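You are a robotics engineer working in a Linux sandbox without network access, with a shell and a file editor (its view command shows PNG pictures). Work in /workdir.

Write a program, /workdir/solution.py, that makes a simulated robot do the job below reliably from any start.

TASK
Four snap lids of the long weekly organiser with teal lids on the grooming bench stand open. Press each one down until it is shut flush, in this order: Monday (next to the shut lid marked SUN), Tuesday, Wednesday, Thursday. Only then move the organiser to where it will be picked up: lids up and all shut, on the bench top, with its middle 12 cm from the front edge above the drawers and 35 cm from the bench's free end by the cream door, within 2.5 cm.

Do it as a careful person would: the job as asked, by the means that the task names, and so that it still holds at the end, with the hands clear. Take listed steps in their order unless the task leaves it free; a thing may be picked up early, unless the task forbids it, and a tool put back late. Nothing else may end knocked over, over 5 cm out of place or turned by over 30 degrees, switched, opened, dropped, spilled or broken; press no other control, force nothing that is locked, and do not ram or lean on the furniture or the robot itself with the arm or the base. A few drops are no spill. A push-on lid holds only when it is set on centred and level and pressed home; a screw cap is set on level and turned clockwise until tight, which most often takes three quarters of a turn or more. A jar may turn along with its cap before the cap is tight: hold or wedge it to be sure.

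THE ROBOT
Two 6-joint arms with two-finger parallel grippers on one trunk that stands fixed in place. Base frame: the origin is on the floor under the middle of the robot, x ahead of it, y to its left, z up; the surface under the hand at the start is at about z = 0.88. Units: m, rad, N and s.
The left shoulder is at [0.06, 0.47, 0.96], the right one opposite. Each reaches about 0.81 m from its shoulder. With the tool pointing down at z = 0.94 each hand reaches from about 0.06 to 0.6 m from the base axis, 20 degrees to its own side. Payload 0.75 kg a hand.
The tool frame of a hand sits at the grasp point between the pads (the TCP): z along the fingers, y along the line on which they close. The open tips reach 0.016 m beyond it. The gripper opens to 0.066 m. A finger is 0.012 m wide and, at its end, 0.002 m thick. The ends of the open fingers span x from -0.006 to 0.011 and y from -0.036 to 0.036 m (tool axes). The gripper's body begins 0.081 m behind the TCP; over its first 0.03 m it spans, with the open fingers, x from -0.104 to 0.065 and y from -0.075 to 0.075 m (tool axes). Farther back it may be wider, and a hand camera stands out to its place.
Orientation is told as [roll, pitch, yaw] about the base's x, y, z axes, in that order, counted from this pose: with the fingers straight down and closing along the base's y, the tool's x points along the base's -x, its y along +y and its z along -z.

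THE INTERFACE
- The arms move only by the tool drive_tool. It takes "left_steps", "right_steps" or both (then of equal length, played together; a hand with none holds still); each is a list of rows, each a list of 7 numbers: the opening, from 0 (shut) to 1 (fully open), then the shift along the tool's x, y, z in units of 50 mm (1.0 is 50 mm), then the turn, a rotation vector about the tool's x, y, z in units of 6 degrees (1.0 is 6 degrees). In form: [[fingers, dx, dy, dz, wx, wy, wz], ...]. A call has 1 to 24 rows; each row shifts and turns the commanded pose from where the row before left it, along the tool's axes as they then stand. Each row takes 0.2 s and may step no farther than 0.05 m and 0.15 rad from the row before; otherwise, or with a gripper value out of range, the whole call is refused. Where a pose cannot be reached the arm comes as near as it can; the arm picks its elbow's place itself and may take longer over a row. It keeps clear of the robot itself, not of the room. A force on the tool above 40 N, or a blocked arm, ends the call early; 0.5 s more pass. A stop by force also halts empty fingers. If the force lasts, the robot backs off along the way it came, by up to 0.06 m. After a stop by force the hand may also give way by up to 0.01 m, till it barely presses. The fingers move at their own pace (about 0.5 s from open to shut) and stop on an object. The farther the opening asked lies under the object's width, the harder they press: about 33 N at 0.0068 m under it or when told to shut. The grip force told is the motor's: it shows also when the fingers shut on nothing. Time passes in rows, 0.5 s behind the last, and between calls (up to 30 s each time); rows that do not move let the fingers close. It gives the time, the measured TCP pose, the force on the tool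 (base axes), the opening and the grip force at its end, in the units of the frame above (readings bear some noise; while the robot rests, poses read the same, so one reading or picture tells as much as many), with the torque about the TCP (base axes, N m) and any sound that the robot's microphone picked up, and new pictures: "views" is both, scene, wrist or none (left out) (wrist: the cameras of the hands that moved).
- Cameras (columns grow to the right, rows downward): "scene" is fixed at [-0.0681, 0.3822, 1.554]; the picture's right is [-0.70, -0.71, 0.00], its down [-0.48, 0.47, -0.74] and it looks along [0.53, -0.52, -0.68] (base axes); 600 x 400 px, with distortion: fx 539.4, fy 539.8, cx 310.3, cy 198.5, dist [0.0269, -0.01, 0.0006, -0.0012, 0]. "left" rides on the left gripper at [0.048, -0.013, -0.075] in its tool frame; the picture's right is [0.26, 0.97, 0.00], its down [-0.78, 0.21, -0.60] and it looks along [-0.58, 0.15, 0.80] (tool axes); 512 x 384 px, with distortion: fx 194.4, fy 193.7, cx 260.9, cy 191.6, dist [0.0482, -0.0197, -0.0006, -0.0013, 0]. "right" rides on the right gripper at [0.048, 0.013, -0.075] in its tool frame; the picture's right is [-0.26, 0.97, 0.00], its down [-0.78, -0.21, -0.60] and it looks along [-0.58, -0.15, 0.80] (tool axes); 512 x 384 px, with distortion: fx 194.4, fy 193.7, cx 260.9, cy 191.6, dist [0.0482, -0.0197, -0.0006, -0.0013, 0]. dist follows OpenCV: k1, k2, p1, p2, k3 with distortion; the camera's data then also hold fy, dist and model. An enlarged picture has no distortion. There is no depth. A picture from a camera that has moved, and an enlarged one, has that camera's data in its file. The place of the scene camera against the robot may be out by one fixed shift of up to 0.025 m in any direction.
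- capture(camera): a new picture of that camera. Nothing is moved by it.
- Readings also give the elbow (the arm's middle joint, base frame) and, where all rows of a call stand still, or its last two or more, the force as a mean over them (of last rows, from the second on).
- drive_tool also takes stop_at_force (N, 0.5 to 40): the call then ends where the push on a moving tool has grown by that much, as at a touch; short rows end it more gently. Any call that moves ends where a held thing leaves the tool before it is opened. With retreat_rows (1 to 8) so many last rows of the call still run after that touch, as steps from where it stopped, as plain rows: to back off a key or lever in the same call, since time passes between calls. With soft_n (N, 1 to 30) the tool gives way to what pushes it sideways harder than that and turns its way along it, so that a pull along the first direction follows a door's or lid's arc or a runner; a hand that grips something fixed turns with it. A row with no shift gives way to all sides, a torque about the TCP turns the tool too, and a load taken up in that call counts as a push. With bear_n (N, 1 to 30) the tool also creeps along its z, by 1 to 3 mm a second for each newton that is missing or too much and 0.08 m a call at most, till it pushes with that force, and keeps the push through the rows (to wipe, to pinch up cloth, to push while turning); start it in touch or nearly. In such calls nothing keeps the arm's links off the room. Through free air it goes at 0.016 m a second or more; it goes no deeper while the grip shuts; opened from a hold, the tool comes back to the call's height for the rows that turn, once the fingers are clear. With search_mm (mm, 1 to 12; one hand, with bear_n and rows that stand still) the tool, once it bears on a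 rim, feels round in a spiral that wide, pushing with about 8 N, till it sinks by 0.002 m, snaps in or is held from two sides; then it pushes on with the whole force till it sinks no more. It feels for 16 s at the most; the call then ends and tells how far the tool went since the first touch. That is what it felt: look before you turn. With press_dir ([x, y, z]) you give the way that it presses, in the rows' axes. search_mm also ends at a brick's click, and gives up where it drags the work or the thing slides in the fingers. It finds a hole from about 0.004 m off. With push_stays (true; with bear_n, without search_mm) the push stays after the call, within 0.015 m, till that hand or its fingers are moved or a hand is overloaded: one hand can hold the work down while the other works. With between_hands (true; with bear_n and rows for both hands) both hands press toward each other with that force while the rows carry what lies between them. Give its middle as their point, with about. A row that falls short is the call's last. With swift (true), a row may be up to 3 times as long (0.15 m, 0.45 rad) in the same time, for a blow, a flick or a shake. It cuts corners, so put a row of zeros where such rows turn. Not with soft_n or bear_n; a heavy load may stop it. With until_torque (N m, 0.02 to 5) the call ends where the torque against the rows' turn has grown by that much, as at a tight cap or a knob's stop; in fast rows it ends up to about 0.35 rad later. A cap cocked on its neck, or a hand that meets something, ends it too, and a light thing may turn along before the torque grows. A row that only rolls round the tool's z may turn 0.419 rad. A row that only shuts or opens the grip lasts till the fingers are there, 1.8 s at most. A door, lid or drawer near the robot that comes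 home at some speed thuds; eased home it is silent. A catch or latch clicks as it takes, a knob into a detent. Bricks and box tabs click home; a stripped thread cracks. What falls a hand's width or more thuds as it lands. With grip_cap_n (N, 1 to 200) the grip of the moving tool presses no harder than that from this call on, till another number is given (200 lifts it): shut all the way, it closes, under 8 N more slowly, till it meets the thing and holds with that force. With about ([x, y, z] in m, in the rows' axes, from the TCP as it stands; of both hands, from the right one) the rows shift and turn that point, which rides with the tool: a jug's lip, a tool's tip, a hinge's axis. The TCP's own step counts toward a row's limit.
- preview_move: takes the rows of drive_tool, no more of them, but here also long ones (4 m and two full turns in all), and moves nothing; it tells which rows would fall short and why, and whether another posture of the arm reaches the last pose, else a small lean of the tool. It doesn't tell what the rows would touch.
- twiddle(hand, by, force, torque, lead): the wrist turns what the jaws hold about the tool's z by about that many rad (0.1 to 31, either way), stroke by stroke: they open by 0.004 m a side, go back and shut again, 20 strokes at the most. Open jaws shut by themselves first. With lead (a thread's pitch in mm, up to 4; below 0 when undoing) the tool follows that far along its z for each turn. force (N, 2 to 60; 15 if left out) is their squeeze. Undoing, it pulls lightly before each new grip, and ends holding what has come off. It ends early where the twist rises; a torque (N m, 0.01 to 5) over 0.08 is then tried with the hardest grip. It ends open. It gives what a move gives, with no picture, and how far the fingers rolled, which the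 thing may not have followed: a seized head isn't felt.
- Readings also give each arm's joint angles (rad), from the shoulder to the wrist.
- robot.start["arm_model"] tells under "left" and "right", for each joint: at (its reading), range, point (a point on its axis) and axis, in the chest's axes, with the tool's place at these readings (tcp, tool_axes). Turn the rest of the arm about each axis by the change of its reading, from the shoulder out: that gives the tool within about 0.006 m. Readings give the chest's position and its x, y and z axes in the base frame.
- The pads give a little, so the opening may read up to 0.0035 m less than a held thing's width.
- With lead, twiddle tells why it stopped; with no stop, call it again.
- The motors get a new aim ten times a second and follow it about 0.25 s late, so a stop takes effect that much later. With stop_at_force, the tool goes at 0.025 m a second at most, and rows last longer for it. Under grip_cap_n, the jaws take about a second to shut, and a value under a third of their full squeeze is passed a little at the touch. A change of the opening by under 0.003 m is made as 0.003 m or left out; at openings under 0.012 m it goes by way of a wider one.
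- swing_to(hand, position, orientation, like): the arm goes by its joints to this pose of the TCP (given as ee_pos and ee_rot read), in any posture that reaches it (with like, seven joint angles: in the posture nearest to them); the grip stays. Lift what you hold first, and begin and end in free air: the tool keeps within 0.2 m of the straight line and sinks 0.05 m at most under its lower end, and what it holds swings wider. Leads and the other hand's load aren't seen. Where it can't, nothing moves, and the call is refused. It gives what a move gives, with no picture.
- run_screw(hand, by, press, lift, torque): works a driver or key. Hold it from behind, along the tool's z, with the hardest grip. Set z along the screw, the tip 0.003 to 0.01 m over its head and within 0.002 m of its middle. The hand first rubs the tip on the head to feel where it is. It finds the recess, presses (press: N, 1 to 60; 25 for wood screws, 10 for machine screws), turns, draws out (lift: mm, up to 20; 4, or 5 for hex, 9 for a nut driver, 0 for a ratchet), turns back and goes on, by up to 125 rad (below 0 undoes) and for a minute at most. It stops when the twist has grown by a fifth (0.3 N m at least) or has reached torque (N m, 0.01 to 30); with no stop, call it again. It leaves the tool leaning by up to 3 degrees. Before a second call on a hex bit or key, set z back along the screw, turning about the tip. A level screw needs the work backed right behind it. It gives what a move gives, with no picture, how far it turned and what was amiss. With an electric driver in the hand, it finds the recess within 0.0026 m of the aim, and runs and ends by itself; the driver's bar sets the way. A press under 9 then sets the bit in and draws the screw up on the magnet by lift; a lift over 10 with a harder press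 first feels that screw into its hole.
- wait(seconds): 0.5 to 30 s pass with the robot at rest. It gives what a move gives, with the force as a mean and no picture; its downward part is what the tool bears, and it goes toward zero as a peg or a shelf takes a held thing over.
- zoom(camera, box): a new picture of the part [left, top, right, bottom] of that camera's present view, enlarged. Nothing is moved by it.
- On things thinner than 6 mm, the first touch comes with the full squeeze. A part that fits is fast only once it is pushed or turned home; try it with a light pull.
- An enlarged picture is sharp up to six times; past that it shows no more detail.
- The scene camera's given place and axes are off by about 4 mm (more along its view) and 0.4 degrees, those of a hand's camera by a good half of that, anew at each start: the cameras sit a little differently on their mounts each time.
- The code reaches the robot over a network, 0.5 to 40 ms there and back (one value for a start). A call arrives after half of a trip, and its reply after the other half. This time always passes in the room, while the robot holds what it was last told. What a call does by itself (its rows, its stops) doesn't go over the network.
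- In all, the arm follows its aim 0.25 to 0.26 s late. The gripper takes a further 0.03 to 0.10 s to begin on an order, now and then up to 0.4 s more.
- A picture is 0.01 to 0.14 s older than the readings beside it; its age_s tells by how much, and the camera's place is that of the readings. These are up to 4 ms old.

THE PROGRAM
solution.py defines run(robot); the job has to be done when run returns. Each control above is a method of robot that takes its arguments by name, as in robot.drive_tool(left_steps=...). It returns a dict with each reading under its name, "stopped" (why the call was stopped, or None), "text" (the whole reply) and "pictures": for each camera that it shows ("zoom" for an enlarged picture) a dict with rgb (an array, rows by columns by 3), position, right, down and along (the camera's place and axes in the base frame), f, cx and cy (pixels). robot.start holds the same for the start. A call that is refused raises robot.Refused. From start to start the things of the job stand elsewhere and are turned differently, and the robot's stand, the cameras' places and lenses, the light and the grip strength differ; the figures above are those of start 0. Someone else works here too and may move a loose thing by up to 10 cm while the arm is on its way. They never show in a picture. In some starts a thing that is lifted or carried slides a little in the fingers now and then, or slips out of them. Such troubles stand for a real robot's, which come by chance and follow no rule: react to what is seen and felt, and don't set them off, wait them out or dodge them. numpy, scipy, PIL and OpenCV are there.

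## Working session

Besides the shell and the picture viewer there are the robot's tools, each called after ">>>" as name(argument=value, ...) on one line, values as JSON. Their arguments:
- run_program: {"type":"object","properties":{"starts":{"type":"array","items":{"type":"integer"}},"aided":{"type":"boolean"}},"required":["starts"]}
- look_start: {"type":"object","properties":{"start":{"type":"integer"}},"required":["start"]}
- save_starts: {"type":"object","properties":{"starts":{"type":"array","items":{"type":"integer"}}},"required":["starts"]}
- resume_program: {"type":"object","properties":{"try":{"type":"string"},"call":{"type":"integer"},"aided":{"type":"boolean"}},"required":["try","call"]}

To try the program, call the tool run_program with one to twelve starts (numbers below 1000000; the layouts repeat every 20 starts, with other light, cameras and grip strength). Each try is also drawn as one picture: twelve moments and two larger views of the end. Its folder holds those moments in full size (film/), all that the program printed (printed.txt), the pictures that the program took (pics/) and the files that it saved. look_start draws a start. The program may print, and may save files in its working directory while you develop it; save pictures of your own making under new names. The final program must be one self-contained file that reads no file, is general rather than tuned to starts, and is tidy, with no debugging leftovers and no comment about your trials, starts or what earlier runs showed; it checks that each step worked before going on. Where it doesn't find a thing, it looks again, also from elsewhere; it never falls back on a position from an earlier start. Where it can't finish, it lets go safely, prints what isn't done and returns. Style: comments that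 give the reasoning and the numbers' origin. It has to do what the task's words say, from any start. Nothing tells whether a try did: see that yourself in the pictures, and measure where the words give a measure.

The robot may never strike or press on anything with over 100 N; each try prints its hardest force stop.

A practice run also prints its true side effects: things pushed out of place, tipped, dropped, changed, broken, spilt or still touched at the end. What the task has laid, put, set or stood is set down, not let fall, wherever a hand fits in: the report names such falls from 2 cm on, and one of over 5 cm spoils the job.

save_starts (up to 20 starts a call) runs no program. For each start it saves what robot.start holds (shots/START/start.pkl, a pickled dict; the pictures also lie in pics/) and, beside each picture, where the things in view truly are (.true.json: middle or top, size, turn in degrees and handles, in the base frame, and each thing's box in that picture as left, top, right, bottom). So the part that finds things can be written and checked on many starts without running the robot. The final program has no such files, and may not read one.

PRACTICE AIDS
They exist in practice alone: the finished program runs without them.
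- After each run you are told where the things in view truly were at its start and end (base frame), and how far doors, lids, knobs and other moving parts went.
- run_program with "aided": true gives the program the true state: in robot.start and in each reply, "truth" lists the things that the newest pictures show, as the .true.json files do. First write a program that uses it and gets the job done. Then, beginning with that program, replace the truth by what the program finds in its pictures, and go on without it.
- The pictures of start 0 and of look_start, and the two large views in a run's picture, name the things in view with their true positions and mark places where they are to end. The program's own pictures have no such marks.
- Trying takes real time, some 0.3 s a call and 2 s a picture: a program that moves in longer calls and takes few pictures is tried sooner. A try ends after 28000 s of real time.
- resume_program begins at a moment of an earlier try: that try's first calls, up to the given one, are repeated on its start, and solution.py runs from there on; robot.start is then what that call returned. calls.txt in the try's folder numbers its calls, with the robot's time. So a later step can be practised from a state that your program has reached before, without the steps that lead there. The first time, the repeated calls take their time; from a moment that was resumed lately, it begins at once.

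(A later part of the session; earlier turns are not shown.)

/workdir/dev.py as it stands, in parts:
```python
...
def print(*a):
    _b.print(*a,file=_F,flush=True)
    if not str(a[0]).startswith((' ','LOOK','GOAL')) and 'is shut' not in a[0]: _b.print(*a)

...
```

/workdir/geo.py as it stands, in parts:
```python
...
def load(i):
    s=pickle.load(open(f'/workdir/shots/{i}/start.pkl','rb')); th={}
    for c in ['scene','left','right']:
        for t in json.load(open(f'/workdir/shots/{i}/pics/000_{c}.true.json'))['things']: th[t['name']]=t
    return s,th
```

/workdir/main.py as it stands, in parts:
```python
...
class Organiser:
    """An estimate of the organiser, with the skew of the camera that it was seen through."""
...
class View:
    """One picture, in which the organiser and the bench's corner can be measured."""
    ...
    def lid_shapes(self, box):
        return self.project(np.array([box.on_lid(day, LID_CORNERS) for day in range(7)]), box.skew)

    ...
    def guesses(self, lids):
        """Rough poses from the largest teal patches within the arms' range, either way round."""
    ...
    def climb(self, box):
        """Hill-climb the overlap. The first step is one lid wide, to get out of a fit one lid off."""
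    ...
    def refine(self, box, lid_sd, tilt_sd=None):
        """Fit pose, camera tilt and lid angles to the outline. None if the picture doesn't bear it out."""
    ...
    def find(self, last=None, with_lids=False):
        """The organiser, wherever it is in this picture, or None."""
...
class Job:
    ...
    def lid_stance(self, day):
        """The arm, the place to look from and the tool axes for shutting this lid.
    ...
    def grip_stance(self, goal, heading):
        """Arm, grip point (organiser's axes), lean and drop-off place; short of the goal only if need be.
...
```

>>> run_program(starts=[800,809,806,816], aided=true)

```text
start 800: the program ran to its end; ended at 217 s after 161 calls; force stops 0; side effects: none; picture: runs/017_start800/film.png
truly, at the start (base frame, m): pill organiser monday lid middle [0.416, 0.144, 0.928], turned to 75.0 degrees (shut 0.0, open 120.0); pill organiser tuesday lid middle [0.416, 0.112, 0.928], turned to 75.0 degrees (shut 0.0, open 120.0); pill organiser wednesday lid middle [0.416, 0.08, 0.928], turned to 75.0 degrees (shut 0.0, open 120.0); pill organiser thursday lid middle [0.416, 0.048, 0.928], turned to 75.0 degrees (shut 0.0, open 120.0); pill organiser middle [0.399, 0.08, 0.891], turned -90.0 degrees; pill organiser saturday lid middle [0.396, -0.016, 0.904], turned to -0.0 degrees (shut 0.0, open 120.0); pill organiser friday lid middle [0.396, 0.016, 0.904], turned to -0.0 degrees (shut 0.0, open 120.0); pill organiser sunday lid middle [0.396, 0.176, 0.904], turned to -0.0 degrees (shut 0.0, open 120.0); electric toothbrush button middle [0.603, -0.025, 0.978], slid to -0.0 (shut 0.0, open 0.003); battery tester test button middle [0.556, -0.152, 0.899], slid to -0.0 (shut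 0.0, open 0.003); toothbrush head middle [0.616, -0.025, 1.073], turned -90.0 degrees; night guard middle [0.555, 0.061, 0.886], turned -160.0 degrees; dental drawer middle [0.445, -0.054, 0.752], slid to 0.0 (shut 0.0, open 0.39); battery tester middle [0.58, -0.13, 0.894], turned -90.0 degrees; electric toothbrush middle [0.62, -0.025, 0.966], turned -90.0 degrees; white aa cell middle [0.55, -0.232, 0.887], turned -175.0 degrees
truly, at the end (base frame, m): pill organiser monday lid middle [0.363, -0.037, 0.904], turned to -0.0 degrees (shut 0.0, open 120.0); pill organiser tuesday lid middle [0.363, -0.069, 0.904], turned to -0.0 degrees (shut 0.0, open 120.0); pill organiser wednesday lid middle [0.363, -0.101, 0.904], turned to -0.0 degrees (shut 0.0, open 120.0); pill organiser thursday lid middle [0.363, -0.133, 0.904], turned to -0.0 degrees (shut 0.0, open 120.0); pill organiser middle [0.366, -0.101, 0.891], turned -90.0 degrees; grooming bench top [0.55, -0.968, 0.88], turned -180.0 degrees; yellow wax tablet middle [0.55, -0.54, 0.886], turned -180.0 degrees; pink wax tablet middle [0.55, -0.49, 0.886], turned -180.0 degrees; gel pot cap middle [0.54, -0.65, 0.898], turned -90.0 degrees; yellow wax tablet middle [0.55, -0.44, 0.886], turned -180.0 degrees; red gel pot middle [0.54, -0.65, 0.89], turned -90.0 degrees; pill organiser saturday lid middle [0.363, -0.197, 0.904], turned to -0.0 degrees (shut 0.0, open 120.0); nails drawer middle [0.445, -0.663, 0.752], slid to 0.0 (shut 0.0, open 0.39); wax warmer dial middle [0.648, -0.472, 0.916], turned to 0.0 degrees (shut 0.0, open 180.0); gel brush middle [0.55, -0.76, 0.884], turned -85.0 degrees; pill organiser friday lid middle [0.363, -0.165, 0.904], turned to -0.0 degrees (shut 0.0, open 120.0)
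truly, parts that move: pill organiser monday lid turns from 0 (shut) to 120 (open) degrees: 75 at the start, -0 to 75 on the way, -0 at the end; pill organiser tuesday lid turns from 0 (shut) to 120 (open) degrees: 75 at the start, -0 to 75 on the way, -0 at the end; pill organiser wednesday lid turns from 0 (shut) to 120 (open) degrees: 75 at the start, -0 to 75 on the way, -0 at the end; pill organiser thursday lid turns from 0 (shut) to 120 (open) degrees: 75 at the start, 0 to 75 on the way, -0 at the end; pill organiser saturday lid turns from 0 (shut) to 120 (open) degrees: -0 at the start, -0 to -0 on the way, -0 at the end; pill organiser friday lid turns from 0 (shut) to 120 (open) degrees: -0 at the start, -0 to -0 on the way, -0 at the end; pill organiser sunday lid turns from 0 (shut) to 120 (open) degrees: -0 at the start, -0 to -0 on the way, -0 at the end; electric toothbrush button slides from 0 (shut) to 3 (open) mm: -0 at the start, -0 to -0 on the way, -0 at the end
scenario ('goal', -0.05, 0.05, 25)
the organiser stands 4 mm from its place, all lids shut

start 809: the program ran to its end; ended at 141 s after 108 calls; force stops 0; side effects: none; picture: runs/017_start809/film.png
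truly, at the start (base frame, m): pill organiser monday lid middle [0.443, -0.11, 0.928], turned to 75.0 degrees (shut 0.0, open 120.0); pill organiser tuesday lid middle [0.443, -0.142, 0.928], turned to 75.0 degrees (shut 0.0, open 120.0); pill organiser wednesday lid middle [0.443, -0.174, 0.928], turned to 75.0 degrees (shut 0.0, open 120.0); pill organiser thursday lid middle [0.443, -0.206, 0.928], turned to 75.0 degrees (shut 0.0, open 120.0); pill organiser middle [0.426, -0.174, 0.891], turned -90.0 degrees; pill organiser sunday lid middle [0.423, -0.078, 0.904], turned to -0.0 degrees (shut 0.0, open 120.0); pill organiser saturday lid middle [0.423, -0.27, 0.904], turned to -0.0 degrees (shut 0.0, open 120.0); pill organiser friday lid middle [0.423, -0.238, 0.904], turned to -0.0 degrees (shut 0.0, open 120.0); toothbrush head middle [0.616, -0.206, 1.073], turned -90.0 degrees; night guard middle [0.555, -0.12, 0.886], turned -160.0 degrees; electric toothbrush button middle [0.603, -0.206, 0.978], slid to -0.0 (shut 0.0, open 0.003); battery tester test button middle [0.556, -0.302, 0.899], slid to -0.0 (shut 0.0, open 0.003); white aa cell middle [0.55, -0.382, 0.887], turned -175.0 degrees; electric toothbrush middle [0.62, -0.206, 0.966], turned -90.0 degrees; battery tester middle [0.58, -0.28, 0.894], turned -90.0 degrees; green aa cell middle [0.55, -0.408, 0.887], turned -178.0 degrees
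truly, at the end (base frame, m): pill organiser monday lid middle [0.364, -0.186, 0.904], turned to -0.0 degrees (shut 0.0, open 120.0); pill organiser tuesday lid middle [0.364, -0.218, 0.904], turned to -0.0 degrees (shut 0.0, open 120.0); pill organiser wednesday lid middle [0.363, -0.25, 0.904], turned to -0.0 degrees (shut 0.0, open 120.0); pill organiser thursday lid middle [0.363, -0.282, 0.904], turned to -0.0 degrees (shut 0.0, open 120.0); pill organiser middle [0.366, -0.25, 0.891], turned -90.0 degrees; pill organiser saturday lid middle [0.363, -0.346, 0.904], turned to -0.0 degrees (shut 0.0, open 120.0); pill organiser friday lid middle [0.363, -0.314, 0.904], turned to -0.0 degrees (shut 0.0, open 120.0); green aa cell middle [0.55, -0.46, 0.887], turned 176.0 degrees; yellow wax tablet middle [0.55, -0.59, 0.886], turned 180.0 degrees; white aa cell middle [0.55, -0.434, 0.887], turned 179.0 degrees; green aa cell middle [0.55, -0.408, 0.887], turned -178.0 degrees; pink wax tablet middle [0.55, -0.64, 0.886], turned 180.0 degrees; yellow wax tablet middle [0.55, -0.69, 0.886], turned 180.0 degrees; battery tester test button middle [0.556, -0.302, 0.899], slid to -0.0 (shut 0.0, open 0.003); wax warmer dial middle [0.648, -0.622, 0.916], turned to 0.0 degrees (shut 0.0, open 180.0); pill organiser sunday lid middle [0.364, -0.154, 0.904], turned to -0.0 degrees (shut 0.0, open 120.0)
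truly, parts that move: pill organiser monday lid turns from 0 (shut) to 120 (open) degrees: 75 at the start, -0 to 75 on the way, -0 at the end; pill organiser tuesday lid turns from 0 (shut) to 120 (open) degrees: 75 at the start, -0 to 75 on the way, -0 at the end; pill organiser wednesday lid turns from 0 (shut) to 120 (open) degrees: 75 at the start, -0 to 75 on the way, -0 at the end; pill organiser thursday lid turns from 0 (shut) to 120 (open) degrees: 75 at the start, -0 to 75 on the way, -0 at the end; pill organiser sunday lid turns from 0 (shut) to 120 (open) degrees: -0 at the start, -0 to -0 on the way, -0 at the end; pill organiser saturday lid turns from 0 (shut) to 120 (open) degrees: -0 at the start, -0 to -0 on the way, -0 at the end; pill organiser friday lid turns from 0 (shut) to 120 (open) degrees: -0 at the start, -0 to -0 on the way, -0 at the end; electric toothbrush button slides from 0 (shut) to 3 (open) mm: -0 at the start, -0 to -0 on the way, -0 at the end
scenario ('goal', -0.09, -0.02, -20)
the organiser stands 5 mm from its place, all lids shut

start 806: the program ran to its end; ended at 86 s after 63 calls; force stops 0; side effects: none; picture: runs/017_start806/film.png
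truly, at the start (base frame, m): pill organiser monday lid middle [0.47, 0.042, 0.928], turned to 75.0 degrees (shut 0.0, open 120.0); pill organiser tuesday lid middle [0.47, 0.01, 0.928], turned to 75.0 degrees (shut 0.0, open 120.0); pill organiser wednesday lid middle [0.47, -0.022, 0.928], turned to 75.0 degrees (shut 0.0, open 120.0); pill organiser thursday lid middle [0.47, -0.054, 0.928], turned to 75.0 degrees (shut 0.0, open 120.0); pill organiser middle [0.453, -0.022, 0.891], turned -90.0 degrees; pill organiser saturday lid middle [0.45, -0.118, 0.904], turned to -0.0 degrees (shut 0.0, open 120.0); pill organiser friday lid middle [0.45, -0.086, 0.904], turned to -0.0 degrees (shut 0.0, open 120.0); pill organiser sunday lid middle [0.45, 0.074, 0.904], turned to -0.0 degrees (shut 0.0, open 120.0); toothbrush head middle [0.666, -0.138, 1.073], turned -90.0 degrees; electric toothbrush button middle [0.653, -0.138, 0.978], slid to -0.0 (shut 0.0, open 0.003); battery tester test button middle [0.606, -0.252, 0.899], slid to -0.0 (shut 0.0, open 0.003); night guard middle [0.605, -0.052, 0.886], turned -160.0 degrees; battery tester middle [0.63, -0.23, 0.894], turned -90.0 degrees; electric toothbrush middle [0.67, -0.138, 0.966], turned -90.0 degrees; dental drawer middle [0.495, -0.154, 0.752], slid to 0.0 (shut 0.0, open 0.39); white aa cell middle [0.6, -0.332, 0.887], turned -175.0 degrees
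truly, at the end (base frame, m): pill organiser monday lid middle [0.463, 0.064, 0.904], turned to -0.0 degrees (shut 0.0, open 120.0); pill organiser tuesday lid middle [0.448, 0.036, 0.904], turned to -0.0 degrees (shut 0.0, open 120.0); pill organiser wednesday lid middle [0.45, -0.002, 0.928], turned to 75.0 degrees (shut 0.0, open 120.0); pill organiser thursday lid middle [0.435, -0.03, 0.928], turned to 75.0 degrees (shut 0.0, open 120.0); pill organiser middle [0.435, 0.006, 0.891], turned -118.0 degrees; yellow wax tablet middle [0.6, -0.54, 0.886], turned -180.0 degrees; pink wax tablet middle [0.6, -0.59, 0.886], turned -180.0 degrees; green aa cell middle [0.6, -0.41, 0.887], turned 176.0 degrees; yellow wax tablet middle [0.6, -0.64, 0.886], turned -180.0 degrees; white aa cell middle [0.6, -0.384, 0.887], turned 179.0 degrees; green aa cell middle [0.6, -0.358, 0.887], turned -178.0 degrees; white aa cell middle [0.6, -0.332, 0.887], turned -175.0 degrees; gel pot cap middle [0.59, -0.75, 0.898], turned -90.0 degrees; red gel pot middle [0.59, -0.75, 0.89], turned -90.0 degrees
truly, parts that move: pill organiser monday lid turns from 0 (shut) to 120 (open) degrees: 75 at the start, -0 to 75 on the way, -0 at the end; pill organiser tuesday lid turns from 0 (shut) to 120 (open) degrees: 75 at the start, -0 to 75 on the way, -0 at the end; pill organiser wednesday lid turns from 0 (shut) to 120 (open) degrees: 75 at the start, 75 to 75 on the way, 75 at the end; pill organiser thursday lid turns from 0 (shut) to 120 (open) degrees: 75 at the start, 75 to 75 on the way, 75 at the end; pill organiser saturday lid turns from 0 (shut) to 120 (open) degrees: -0 at the start, -0 to -0 on the way, -0 at the end; pill organiser friday lid turns from 0 (shut) to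 120 (open) degrees: -0 at the start, -0 to -0 on the way, -0 at the end; pill organiser sunday lid turns from 0 (shut) to 120 (open) degrees: -0 at the start, -0 to -0 on the way, -0 at the end; electric toothbrush button slides from 0 (shut) to 3 (open) mm: -0 at the start, -0 to -0 on the way, -0 at the end
scenario (3, -0.02, 0.03, -30)
stopped: neither hand reaches Wednesday's lid; not done: shutting Wednesday, shutting Thursday, moving the organiser

start 816: the program ran to its end; ended at 146 s after 109 calls; force stops 0; side effects: none; picture: runs/017_start816/film.png
truly, at the start (base frame, m): pill organiser monday lid middle [0.466, -0.071, 0.928], turned to 75.0 degrees (shut 0.0, open 120.0); pill organiser tuesday lid middle [0.466, -0.103, 0.928], turned to 75.0 degrees (shut 0.0, open 120.0); pill organiser wednesday lid middle [0.466, -0.135, 0.928], turned to 75.0 degrees (shut 0.0, open 120.0); pill organiser thursday lid middle [0.466, -0.167, 0.928], turned to 75.0 degrees (shut 0.0, open 120.0); pill organiser middle [0.449, -0.135, 0.891], turned -90.0 degrees; pill organiser sunday lid middle [0.446, -0.039, 0.904], turned to -0.0 degrees (shut 0.0, open 120.0); pill organiser friday lid middle [0.446, -0.199, 0.904], turned to -0.0 degrees (shut 0.0, open 120.0); pill organiser saturday lid middle [0.446, -0.231, 0.904], turned to -0.0 degrees (shut 0.0, open 120.0); toothbrush head middle [0.666, -0.214, 1.073], turned -90.0 degrees; night guard middle [0.605, -0.128, 0.886], turned -160.0 degrees; electric toothbrush button middle [0.653, -0.214, 0.978], slid to -0.0 (shut 0.0, open 0.003); battery tester test button middle [0.606, -0.302, 0.899], slid to -0.0 (shut 0.0, open 0.003); electric toothbrush middle [0.67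, -0.214, 0.966], turned -90.0 degrees; dental drawer middle [0.495, -0.204, 0.752], slid to 0.0 (shut 0.0, open 0.39); battery tester middle [0.63, -0.28, 0.894], turned -90.0 degrees; white aa cell middle [0.6, -0.382, 0.887], turned -175.0 degrees
truly, at the end (base frame, m): pill organiser monday lid middle [0.424, -0.183, 0.904], turned to -0.0 degrees (shut 0.0, open 120.0); pill organiser tuesday lid middle [0.424, -0.215, 0.904], turned to -0.0 degrees (shut 0.0, open 120.0); pill organiser wednesday lid middle [0.424, -0.247, 0.904], turned to -0.0 degrees (shut 0.0, open 120.0); pill organiser thursday lid middle [0.423, -0.279, 0.904], turned to -0.0 degrees (shut 0.0, open 120.0); pill organiser middle [0.427, -0.247, 0.891], turned -91.0 degrees; grooming bench top [0.6, -1.118, 0.88], turned -180.0 degrees; pill organiser saturday lid middle [0.423, -0.343, 0.904], turned to -0.0 degrees (shut 0.0, open 120.0); pill organiser friday lid middle [0.423, -0.311, 0.904], turned to -0.0 degrees (shut 0.0, open 120.0); green aa cell middle [0.6, -0.46, 0.887], turned 176.0 degrees; yellow wax tablet middle [0.6, -0.59, 0.886], turned -180.0 degrees; white aa cell middle [0.6, -0.434, 0.887], turned 179.0 degrees; green aa cell middle [0.6, -0.408, 0.887], turned -178.0 degrees; pink wax tablet middle [0.6, -0.64, 0.886], turned -180.0 degrees; white aa cell middle [0.6, -0.382, 0.887], turned -175.0 degrees; yellow wax tablet middle [0.6, -0.69, 0.886], turned -180.0 degrees; battery tester test button middle [0.606, -0.302, 0.899], slid to -0.0 (shut 0.0, open 0.003)
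truly, parts that move: pill organiser monday lid turns from 0 (shut) to 120 (open) degrees: 75 at the start, -0 to 75 on the way, -0 at the end; pill organiser tuesday lid turns from 0 (shut) to 120 (open) degrees: 75 at the start, 0 to 75 on the way, -0 at the end; pill organiser wednesday lid turns from 0 (shut) to 120 (open) degrees: 75 at the start, -0 to 75 on the way, -0 at the end; pill organiser thursday lid turns from 0 (shut) to 120 (open) degrees: 75 at the start, -0 to 75 on the way, -0 at the end; pill organiser sunday lid turns from 0 (shut) to 120 (open) degrees: -0 at the start, -0 to -0 on the way, -0 at the end; pill organiser friday lid turns from 0 (shut) to 120 (open) degrees: -0 at the start, -0 to -0 on the way, -0 at the end; pill organiser saturday lid turns from 0 (shut) to 120 (open) degrees: -0 at the start, -0 to -0 on the way, -0 at the end; electric toothbrush button slides from 0 (shut) to 3 (open) mm: -0 at the start, -0 to -0 on the way, -0 at the end
scenario ('carry', 0.05, -0.05, 25)
the organiser stands 8 mm from its place, all lids shut
```

```bash
cd /workdir && python summ.py 017 | cut -c1-260; tail -7 runs/017_start806/dev.txt | tr -s ' ' | cut -c1-200; cat > reach.py <<'E'
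import pickle,types,numpy as np,itertools,sys,importlib
M=importlib.import_module(sys.argv[1])
from multiprocessing import Pool
st=pickle.load(open('shots/6/start.pkl','rb'))
job=M.Job(types.SimpleNamespace(start=st))
def one(a):
    x,y,yaw=a; job.box=M.Organiser([x,y,.88],np.radians(yaw),M.LIDS_AS_LEFT); s=''
    for day in (1,4):
        try: arm,_,rot=job.lid_stance(day); s+=arm.side[0]
        except M.GiveUp: s+='#'
    try: s+=job.grip_stance(np.array([.42,-.2,.88]),0)[0].side[0].upper()
    except M.GiveUp: s+='#'
    return s
if __name__=='__main__':
    ys=np.arange(.16,-.29,-.04)
    with Pool() as p:
        for yaw in eval(sys.argv[2]):
            print('yaw',yaw,' '.join(f'{y*100:3.0f}' for y in ys))
            for x in (.55,.51,.47,.43,.39,.33):
                print(f'{x:6.2f} ',' '.join(p.map(one,[(x,y,yaw) for y in ys])))
E
OMP_NUM_THREADS=1 python reach.py main '(-30,0,30)'; python - <<'E'
import pickle; st=pickle.load(open('/workdir/shots/6/start.pkl','rb')); print(st['arm_model']['left']['range'])
E
```

```text
800 end [-4. -1.]  0.0 [ surveyerr [[-1.0, 26.0], [1.0, -1.0], [0.0, -2.0]] press ['2/16', '2/14', '4/18', '2/10'] moved [[-55.0, 50.0, '24'], [25.0, -198.0, '1'], [-6.0, -29.0, '0']] FAIL 0 SEARCH 0 nocorner 8 looks 30
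806 end [ 15. 206.]  -28.0 surveyerr [] press ['2/17', '5/20'] moved [[-21.0, 32.0, '-28']] FAIL 0 SEARCH 1 nocorner 0 looks 8
809 end [-4.  0.]  0.0 [ surveyerr [[0.0, -1.0], [0.0, -2.0]] press ['4/11', '3/22', '1/16', '2/19'] moved [[-91.0, -22.0, '-19'], [31.0, -56.0, '0']] FAIL 0 SEARCH 0 nocorner 0 looks 16
816 end [7. 3.]  -1.0  surveyerr [[2.0, -2.0], [1.0, -2.0]] press ['3/22', '2/19', '2/18', '1/15'] moved [[57.0, -49.0, '27'], [-81.0, -66.0, '-1']] FAIL 0 SEARCH 0 nocorner 0 looks 17
 mv r t70.4 [ 0.393 -0.067 1.02 ] err [ 0.2 0.2 -1.1] F [ 0.7 -0.7 -9.1] op 0.0661 q0 834 a-q [ 1 -26 -16 -3 8 2] lag [ 2 3 -7 19 -7 9] 
 SHOVE end
 mv r t78.6 [ 0.414 -0.022 0.995] err [0.6 2.4 1.1] F [ 9.1 20.4 2.1] op 0.0 q0 1133 a-q [ 4 -33 16 -3 -7 6] lag [ 2 3 -11 19 1 11] 
 mv r t85.3 [ 0.28 -0.52 1.08] err [-1.4 -0.8 -2. ] F [ -9.8 1.7 -10.3] op 0.0 q0 -201 a-q [ 26 15 -22 -20 13 24] lag [ 2 3 -11 19 1 11] 
LOOK r t85.3 lean 45 d [ 64.1 110. 17.6] 179.6 skew [ 0. -0. 0.] lids [ 0. 0. 0. 72.6 72.6 0. 0. ] TRUE [0.435 0.006 0.88 ] -28 tilt 0 [-0. -0. 75. 75.] SEARCHED
stopped: neither hand reaches Wednesday's lid; not done: shutting Wednesday, shutting Thursday, moving the organiser
 END [0.435 0.006 0.88 ] -28.0 [-0. -0. -0. 75. 75. -0. -0.]
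yaw -30  16  12   8   4  -0  -4  -8 -12 -16 -20 -24 -28
  0.55  ll# ll# ll# ll# llR llR lrR #rR rrR rrR rrR rrR
  0.51  llL llL ll# llR llR lrR lrR lrR rrR rrR rrR rrR
  0.47  llL llL llL llR llR lrR lrR rrR rrR rrR rrR rrR
  0.43  llL llL llL llL llR lrR lrR rrR rrR rrR rrR rrR
  0.39  llL llL llL llL llL lrR lrR rrR rrR rrR rrR rrR
  0.33  llL llL llL llL llL lrL lrL rrR rrR rrR rrR rrR
yaw 0  16  12   8   4  -0  -4  -8 -12 -16 -20 -24 -28
  0.55  llL llL llL ll# lr# lrR rrR rrR rrR rrR rrR rrR
  0.51  llL llL llL llL lrR lrR rrR rrR rrR rrR rrR rrR
  0.47  llL llL llL llR lrR lrR lrR rrR rrR rrR rrR rrR
  0.43  llL llL llR llR lrR lrR lrR rrR rrR rrR rrR rrR
  0.39  llL llR llR llR lrR lrR rrR rrR rrR rrR rrR rrR
  0.33  llR llR llR llR lrR lrR rrR rrR rrR rrR rrR rrR
yaw 30  16  12   8   4  -0  -4  -8 -12 -16 -20 -24 -28
  0.55  llL llL llL lr# lr# rr# rr# rr# rr# rrR rrR rrR
  0.51  llL llL llL lrL lr# rr# rr# rrR rrR rrR rrR rrR
  0.47  llL llL llL lrL lrL lrR rrR rrR rrR rrR rrR rrR
  0.43  llL llL llL lrL lrR rrR rrR rrR rrR rrR rrR rrR
  0.39  llL llL llL lrR lrR rrR rrR rrR rrR rrR rrR rrR
  0.33  llL llL llR lrR lrR rrR rrR rrR rrR rrR rrR rrR
[[-3.05433, 3.05433], [-1.81514, 1.22173], [0.0, 0.0], [0.03491, 3.10669], [-3.05433, 3.05433], [-1.8326, 2.19911], [-3.05433, 3.05433]]
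```

```bash
cd /workdir && ls runs/017_start806/pics | grep png | tail -4; cat > fs.py <<'E'
import numpy as np,cv2,rep,glob,main as M,pickle,types
from main import *
from PIL import Image
np.set_printoptions(suppress=True,precision=3)
ps=sorted(glob.glob('runs/017_start806/pics/*_scene.png')); pr=sorted(glob.glob('runs/017_start806/pics/*_right.png'))[-1]
p=ps[-2]; print(p,pr)
v=View(rep.pic(p)); last=Organiser([.453,-.022,.88],0,np.radians([0,0,0,72.6,72.6,0,0]))
im=rep.pic(p)['rgb'].copy()
for g in list(v.guesses(last.lids))+[last]:
    b,s=v.climb(g); r=v.refine(b,0.003); print(g.place,np.degrees(g.yaw).round(),'->',b.place,np.degrees(b.yaw).round(),round(s),r and (r.place,np.degrees(r.yaw).round()))
t=Organiser([.435,.006,.88],np.radians(-28),last.lids); b,s=v.climb(t); print('true',b.place,s)
b=v.find(last)
m=np.dstack([v.lid_pixels*255]*3).astype(np.uint8)
if b:
  for sh in v.lid_shapes(b): cv2.polylines(m,[cv2.convexHull(sh.astype(np.int32))],True,(255,0,0))
h=cv2.resize(rep.pic(pr)['rgb'],(533,400))
Image.fromarray(np.hstack([im,m,h])).save('v.png')
E
python fs.py
```

```text
071_right.png
071_scene.png
075_scene.png
076_scene.png
runs/017_start806/pics/075_scene.png runs/017_start806/pics/071_right.png
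[0.47  0.052 0.88 ] 151.0 -> [0.5   0.102 0.857] 148.0 499 (array([0.499, 0.116, 0.898]), np.float64(152.0))
[0.47  0.052 0.88 ] -29.0 -> [ 0.446 -0.011  0.869] -25.0 231 (array([ 0.451, -0.002,  0.895]), np.float64(-28.0))
[ 0.614 -0.369  0.88 ] 92.0 -> [ 0.855 -0.375  0.88 ] 92.0 0 None
[ 0.614 -0.369  0.88 ] -88.0 -> [ 0.849 -0.423  0.88 ] -88.0 0 None
[ 0.453 -0.022  0.88 ] 0.0 -> [ 0.442 -0.017  0.843] -28.0 317 (array([ 0.451, -0.002,  0.895]), np.float64(-28.0))
true [ 0.443 -0.003  0.887] 265.0000100135803
```

View /workdir/v.png

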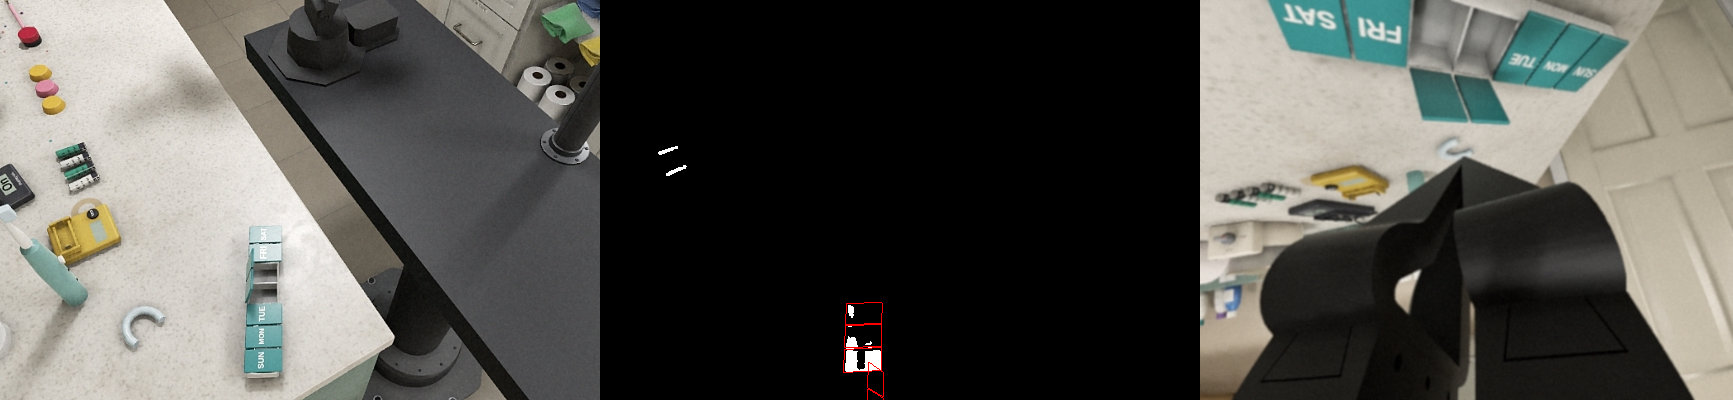

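>>> save_starts(starts=[1000,1001,1002,1003,1004,1005,1006,1007,1008,1009,1010,1011,1012,1013,1014,1015,1016,1017,1018,1019])

```text
shots/1000: start.pkl, pics/000_scene.true.json, pics/000_right.true.json, pics/000_left.true.json
shots/1001: start.pkl, pics/000_scene.true.json, pics/000_right.true.json, pics/000_left.true.json
shots/1002: start.pkl, pics/000_scene.true.json, pics/000_right.true.json, pics/000_left.true.json
shots/1003: start.pkl, pics/000_scene.true.json, pics/000_right.true.json, pics/000_left.true.json
shots/1004: start.pkl, pics/000_scene.true.json, pics/000_right.true.json, pics/000_left.true.json
shots/1005: start.pkl, pics/000_scene.true.json, pics/000_right.true.json, pics/000_left.true.json
shots/1006: start.pkl, pics/000_scene.true.json, pics/000_right.true.json, pics/000_left.true.json
shots/1007: start.pkl, pics/000_scene.true.json, pics/000_right.true.json, pics/000_left.true.json
shots/1008: start.pkl, pics/000_scene.true.json, pics/000_right.true.json, pics/000_left.true.json
shots/1009: start.pkl, pics/000_scene.true.json, pics/000_right.true.json, pics/000_left.true.json
shots/1010: start.pkl, pics/000_scene.true.json, pics/000_right.true.json, pics/000_left.true.json
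shots/1011: start.pkl, pics/000_scene.true.json, pics/000_right.true.json, pics/000_left.true.json
shots/1012: start.pkl, pics/000_scene.true.json, pics/000_right.true.json, pics/000_left.true.json
shots/1013: start.pkl, pics/000_scene.true.json, pics/000_right.true.json, pics/000_left.true.json
shots/1014: start.pkl, pics/000_scene.true.json, pics/000_right.true.json, pics/000_left.true.json
shots/1015: start.pkl, pics/000_scene.true.json, pics/000_right.true.json, pics/000_left.true.json
shots/1016: start.pkl, pics/000_scene.true.json, pics/000_right.true.json, pics/000_left.true.json
shots/1017: start.pkl, pics/000_scene.true.json, pics/000_right.true.json, pics/000_left.true.json
shots/1018: start.pkl, pics/000_scene.true.json, pics/000_right.true.json, pics/000_left.true.json
shots/1019: start.pkl, pics/000_scene.true.json, pics/000_right.true.json, pics/000_left.true.json
```

>>> save_starts(starts=[1020,1021,1022,1023,1024,1025,1026,1027,1028,1029,1030,1031,1032,1033,1034,1035,1036,1037,1038,1039])

```text
shots/1020: start.pkl, pics/000_scene.true.json, pics/000_right.true.json, pics/000_left.true.json
shots/1021: start.pkl, pics/000_scene.true.json, pics/000_right.true.json, pics/000_left.true.json
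shots/1022: start.pkl, pics/000_scene.true.json, pics/000_right.true.json, pics/000_left.true.json
shots/1023: start.pkl, pics/000_scene.true.json, pics/000_right.true.json, pics/000_left.true.json
shots/1024: start.pkl, pics/000_scene.true.json, pics/000_right.true.json, pics/000_left.true.json
shots/1025: start.pkl, pics/000_scene.true.json, pics/000_right.true.json, pics/000_left.true.json
shots/1026: start.pkl, pics/000_scene.true.json, pics/000_right.true.json, pics/000_left.true.json
shots/1027: start.pkl, pics/000_scene.true.json, pics/000_right.true.json, pics/000_left.true.json
shots/1028: start.pkl, pics/000_scene.true.json, pics/000_right.true.json, pics/000_left.true.json
shots/1029: start.pkl, pics/000_scene.true.json, pics/000_right.true.json, pics/000_left.true.json
shots/1030: start.pkl, pics/000_scene.true.json, pics/000_right.true.json, pics/000_left.true.json
shots/1031: start.pkl, pics/000_scene.true.json, pics/000_right.true.json, pics/000_left.true.json
shots/1032: start.pkl, pics/000_scene.true.json, pics/000_right.true.json, pics/000_left.true.json
shots/1033: start.pkl, pics/000_scene.true.json, pics/000_right.true.json, pics/000_left.true.json
shots/1034: start.pkl, pics/000_scene.true.json, pics/000_right.true.json, pics/000_left.true.json
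shots/1035: start.pkl, pics/000_scene.true.json, pics/000_right.true.json, pics/000_left.true.json
shots/1036: start.pkl, pics/000_scene.true.json, pics/000_right.true.json, pics/000_left.true.json
shots/1037: start.pkl, pics/000_scene.true.json, pics/000_right.true.json, pics/000_left.true.json
shots/1038: start.pkl, pics/000_scene.true.json, pics/000_right.true.json, pics/000_left.true.json
shots/1039: start.pkl, pics/000_scene.true.json, pics/000_right.true.json, pics/000_left.true.json
```

>>> save_starts(starts=[1040,1041,1042,1043,1044,1045,1046,1047,1048,1049,1050,1051,1052,1053,1054,1055,1056,1057,1058,1059])

```text
shots/1040: start.pkl, pics/000_scene.true.json, pics/000_right.true.json, pics/000_left.true.json
shots/1041: start.pkl, pics/000_scene.true.json, pics/000_right.true.json, pics/000_left.true.json
shots/1042: start.pkl, pics/000_scene.true.json, pics/000_right.true.json, pics/000_left.true.json
shots/1043: start.pkl, pics/000_scene.true.json, pics/000_right.true.json, pics/000_left.true.json
shots/1044: start.pkl, pics/000_scene.true.json, pics/000_right.true.json, pics/000_left.true.json
shots/1045: start.pkl, pics/000_scene.true.json, pics/000_right.true.json, pics/000_left.true.json
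shots/1046: start.pkl, pics/000_scene.true.json, pics/000_right.true.json, pics/000_left.true.json
shots/1047: start.pkl, pics/000_scene.true.json, pics/000_right.true.json, pics/000_left.true.json
shots/1048: start.pkl, pics/000_scene.true.json, pics/000_right.true.json, pics/000_left.true.json
shots/1049: start.pkl, pics/000_scene.true.json, pics/000_right.true.json, pics/000_left.true.json
shots/1050: start.pkl, pics/000_scene.true.json, pics/000_right.true.json, pics/000_left.true.json
shots/1051: start.pkl, pics/000_scene.true.json, pics/000_right.true.json, pics/000_left.true.json
shots/1052: start.pkl, pics/000_scene.true.json, pics/000_right.true.json, pics/000_left.true.json
shots/1053: start.pkl, pics/000_scene.true.json, pics/000_right.true.json, pics/000_left.true.json
shots/1054: start.pkl, pics/000_scene.true.json, pics/000_right.true.json, pics/000_left.true.json
shots/1055: start.pkl, pics/000_scene.true.json, pics/000_right.true.json, pics/000_left.true.json
shots/1056: start.pkl, pics/000_scene.true.json, pics/000_right.true.json, pics/000_left.true.json
shots/1057: start.pkl, pics/000_scene.true.json, pics/000_right.true.json, pics/000_left.true.json
shots/1058: start.pkl, pics/000_scene.true.json, pics/000_right.true.json, pics/000_left.true.json
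shots/1059: start.pkl, pics/000_scene.true.json, pics/000_right.true.json, pics/000_left.true.json
```

>>> save_starts(starts=[1060,1061,1062,1063,1064,1065,1066,1067,1068,1069,1070,1071,1072,1073,1074,1075,1076,1077,1078,1079])

```text
shots/1060: start.pkl, pics/000_scene.true.json, pics/000_right.true.json, pics/000_left.true.json
shots/1061: start.pkl, pics/000_scene.true.json, pics/000_right.true.json, pics/000_left.true.json
shots/1062: start.pkl, pics/000_scene.true.json, pics/000_right.true.json, pics/000_left.true.json
shots/1063: start.pkl, pics/000_scene.true.json, pics/000_right.true.json, pics/000_left.true.json
shots/1064: start.pkl, pics/000_scene.true.json, pics/000_right.true.json, pics/000_left.true.json
shots/1065: start.pkl, pics/000_scene.true.json, pics/000_right.true.json, pics/000_left.true.json
shots/1066: start.pkl, pics/000_scene.true.json, pics/000_right.true.json, pics/000_left.true.json
shots/1067: start.pkl, pics/000_scene.true.json, pics/000_right.true.json, pics/000_left.true.json
shots/1068: start.pkl, pics/000_scene.true.json, pics/000_right.true.json, pics/000_left.true.json
shots/1069: start.pkl, pics/000_scene.true.json, pics/000_right.true.json, pics/000_left.true.json
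shots/1070: start.pkl, pics/000_scene.true.json, pics/000_right.true.json, pics/000_left.true.json
shots/1071: start.pkl, pics/000_scene.true.json, pics/000_right.true.json, pics/000_left.true.json
shots/1072: start.pkl, pics/000_scene.true.json, pics/000_right.true.json, pics/000_left.true.json
shots/1073: start.pkl, pics/000_scene.true.json, pics/000_right.true.json, pics/000_left.true.json
shots/1074: start.pkl, pics/000_scene.true.json, pics/000_right.true.json, pics/000_left.true.json
shots/1075: start.pkl, pics/000_scene.true.json, pics/000_right.true.json, pics/000_left.true.json
shots/1076: start.pkl, pics/000_scene.true.json, pics/000_right.true.json, pics/000_left.true.json
shots/1077: start.pkl, pics/000_scene.true.json, pics/000_right.true.json, pics/000_left.true.json
shots/1078: start.pkl, pics/000_scene.true.json, pics/000_right.true.json, pics/000_left.true.json
shots/1079: start.pkl, pics/000_scene.true.json, pics/000_right.true.json, pics/000_left.true.json
```

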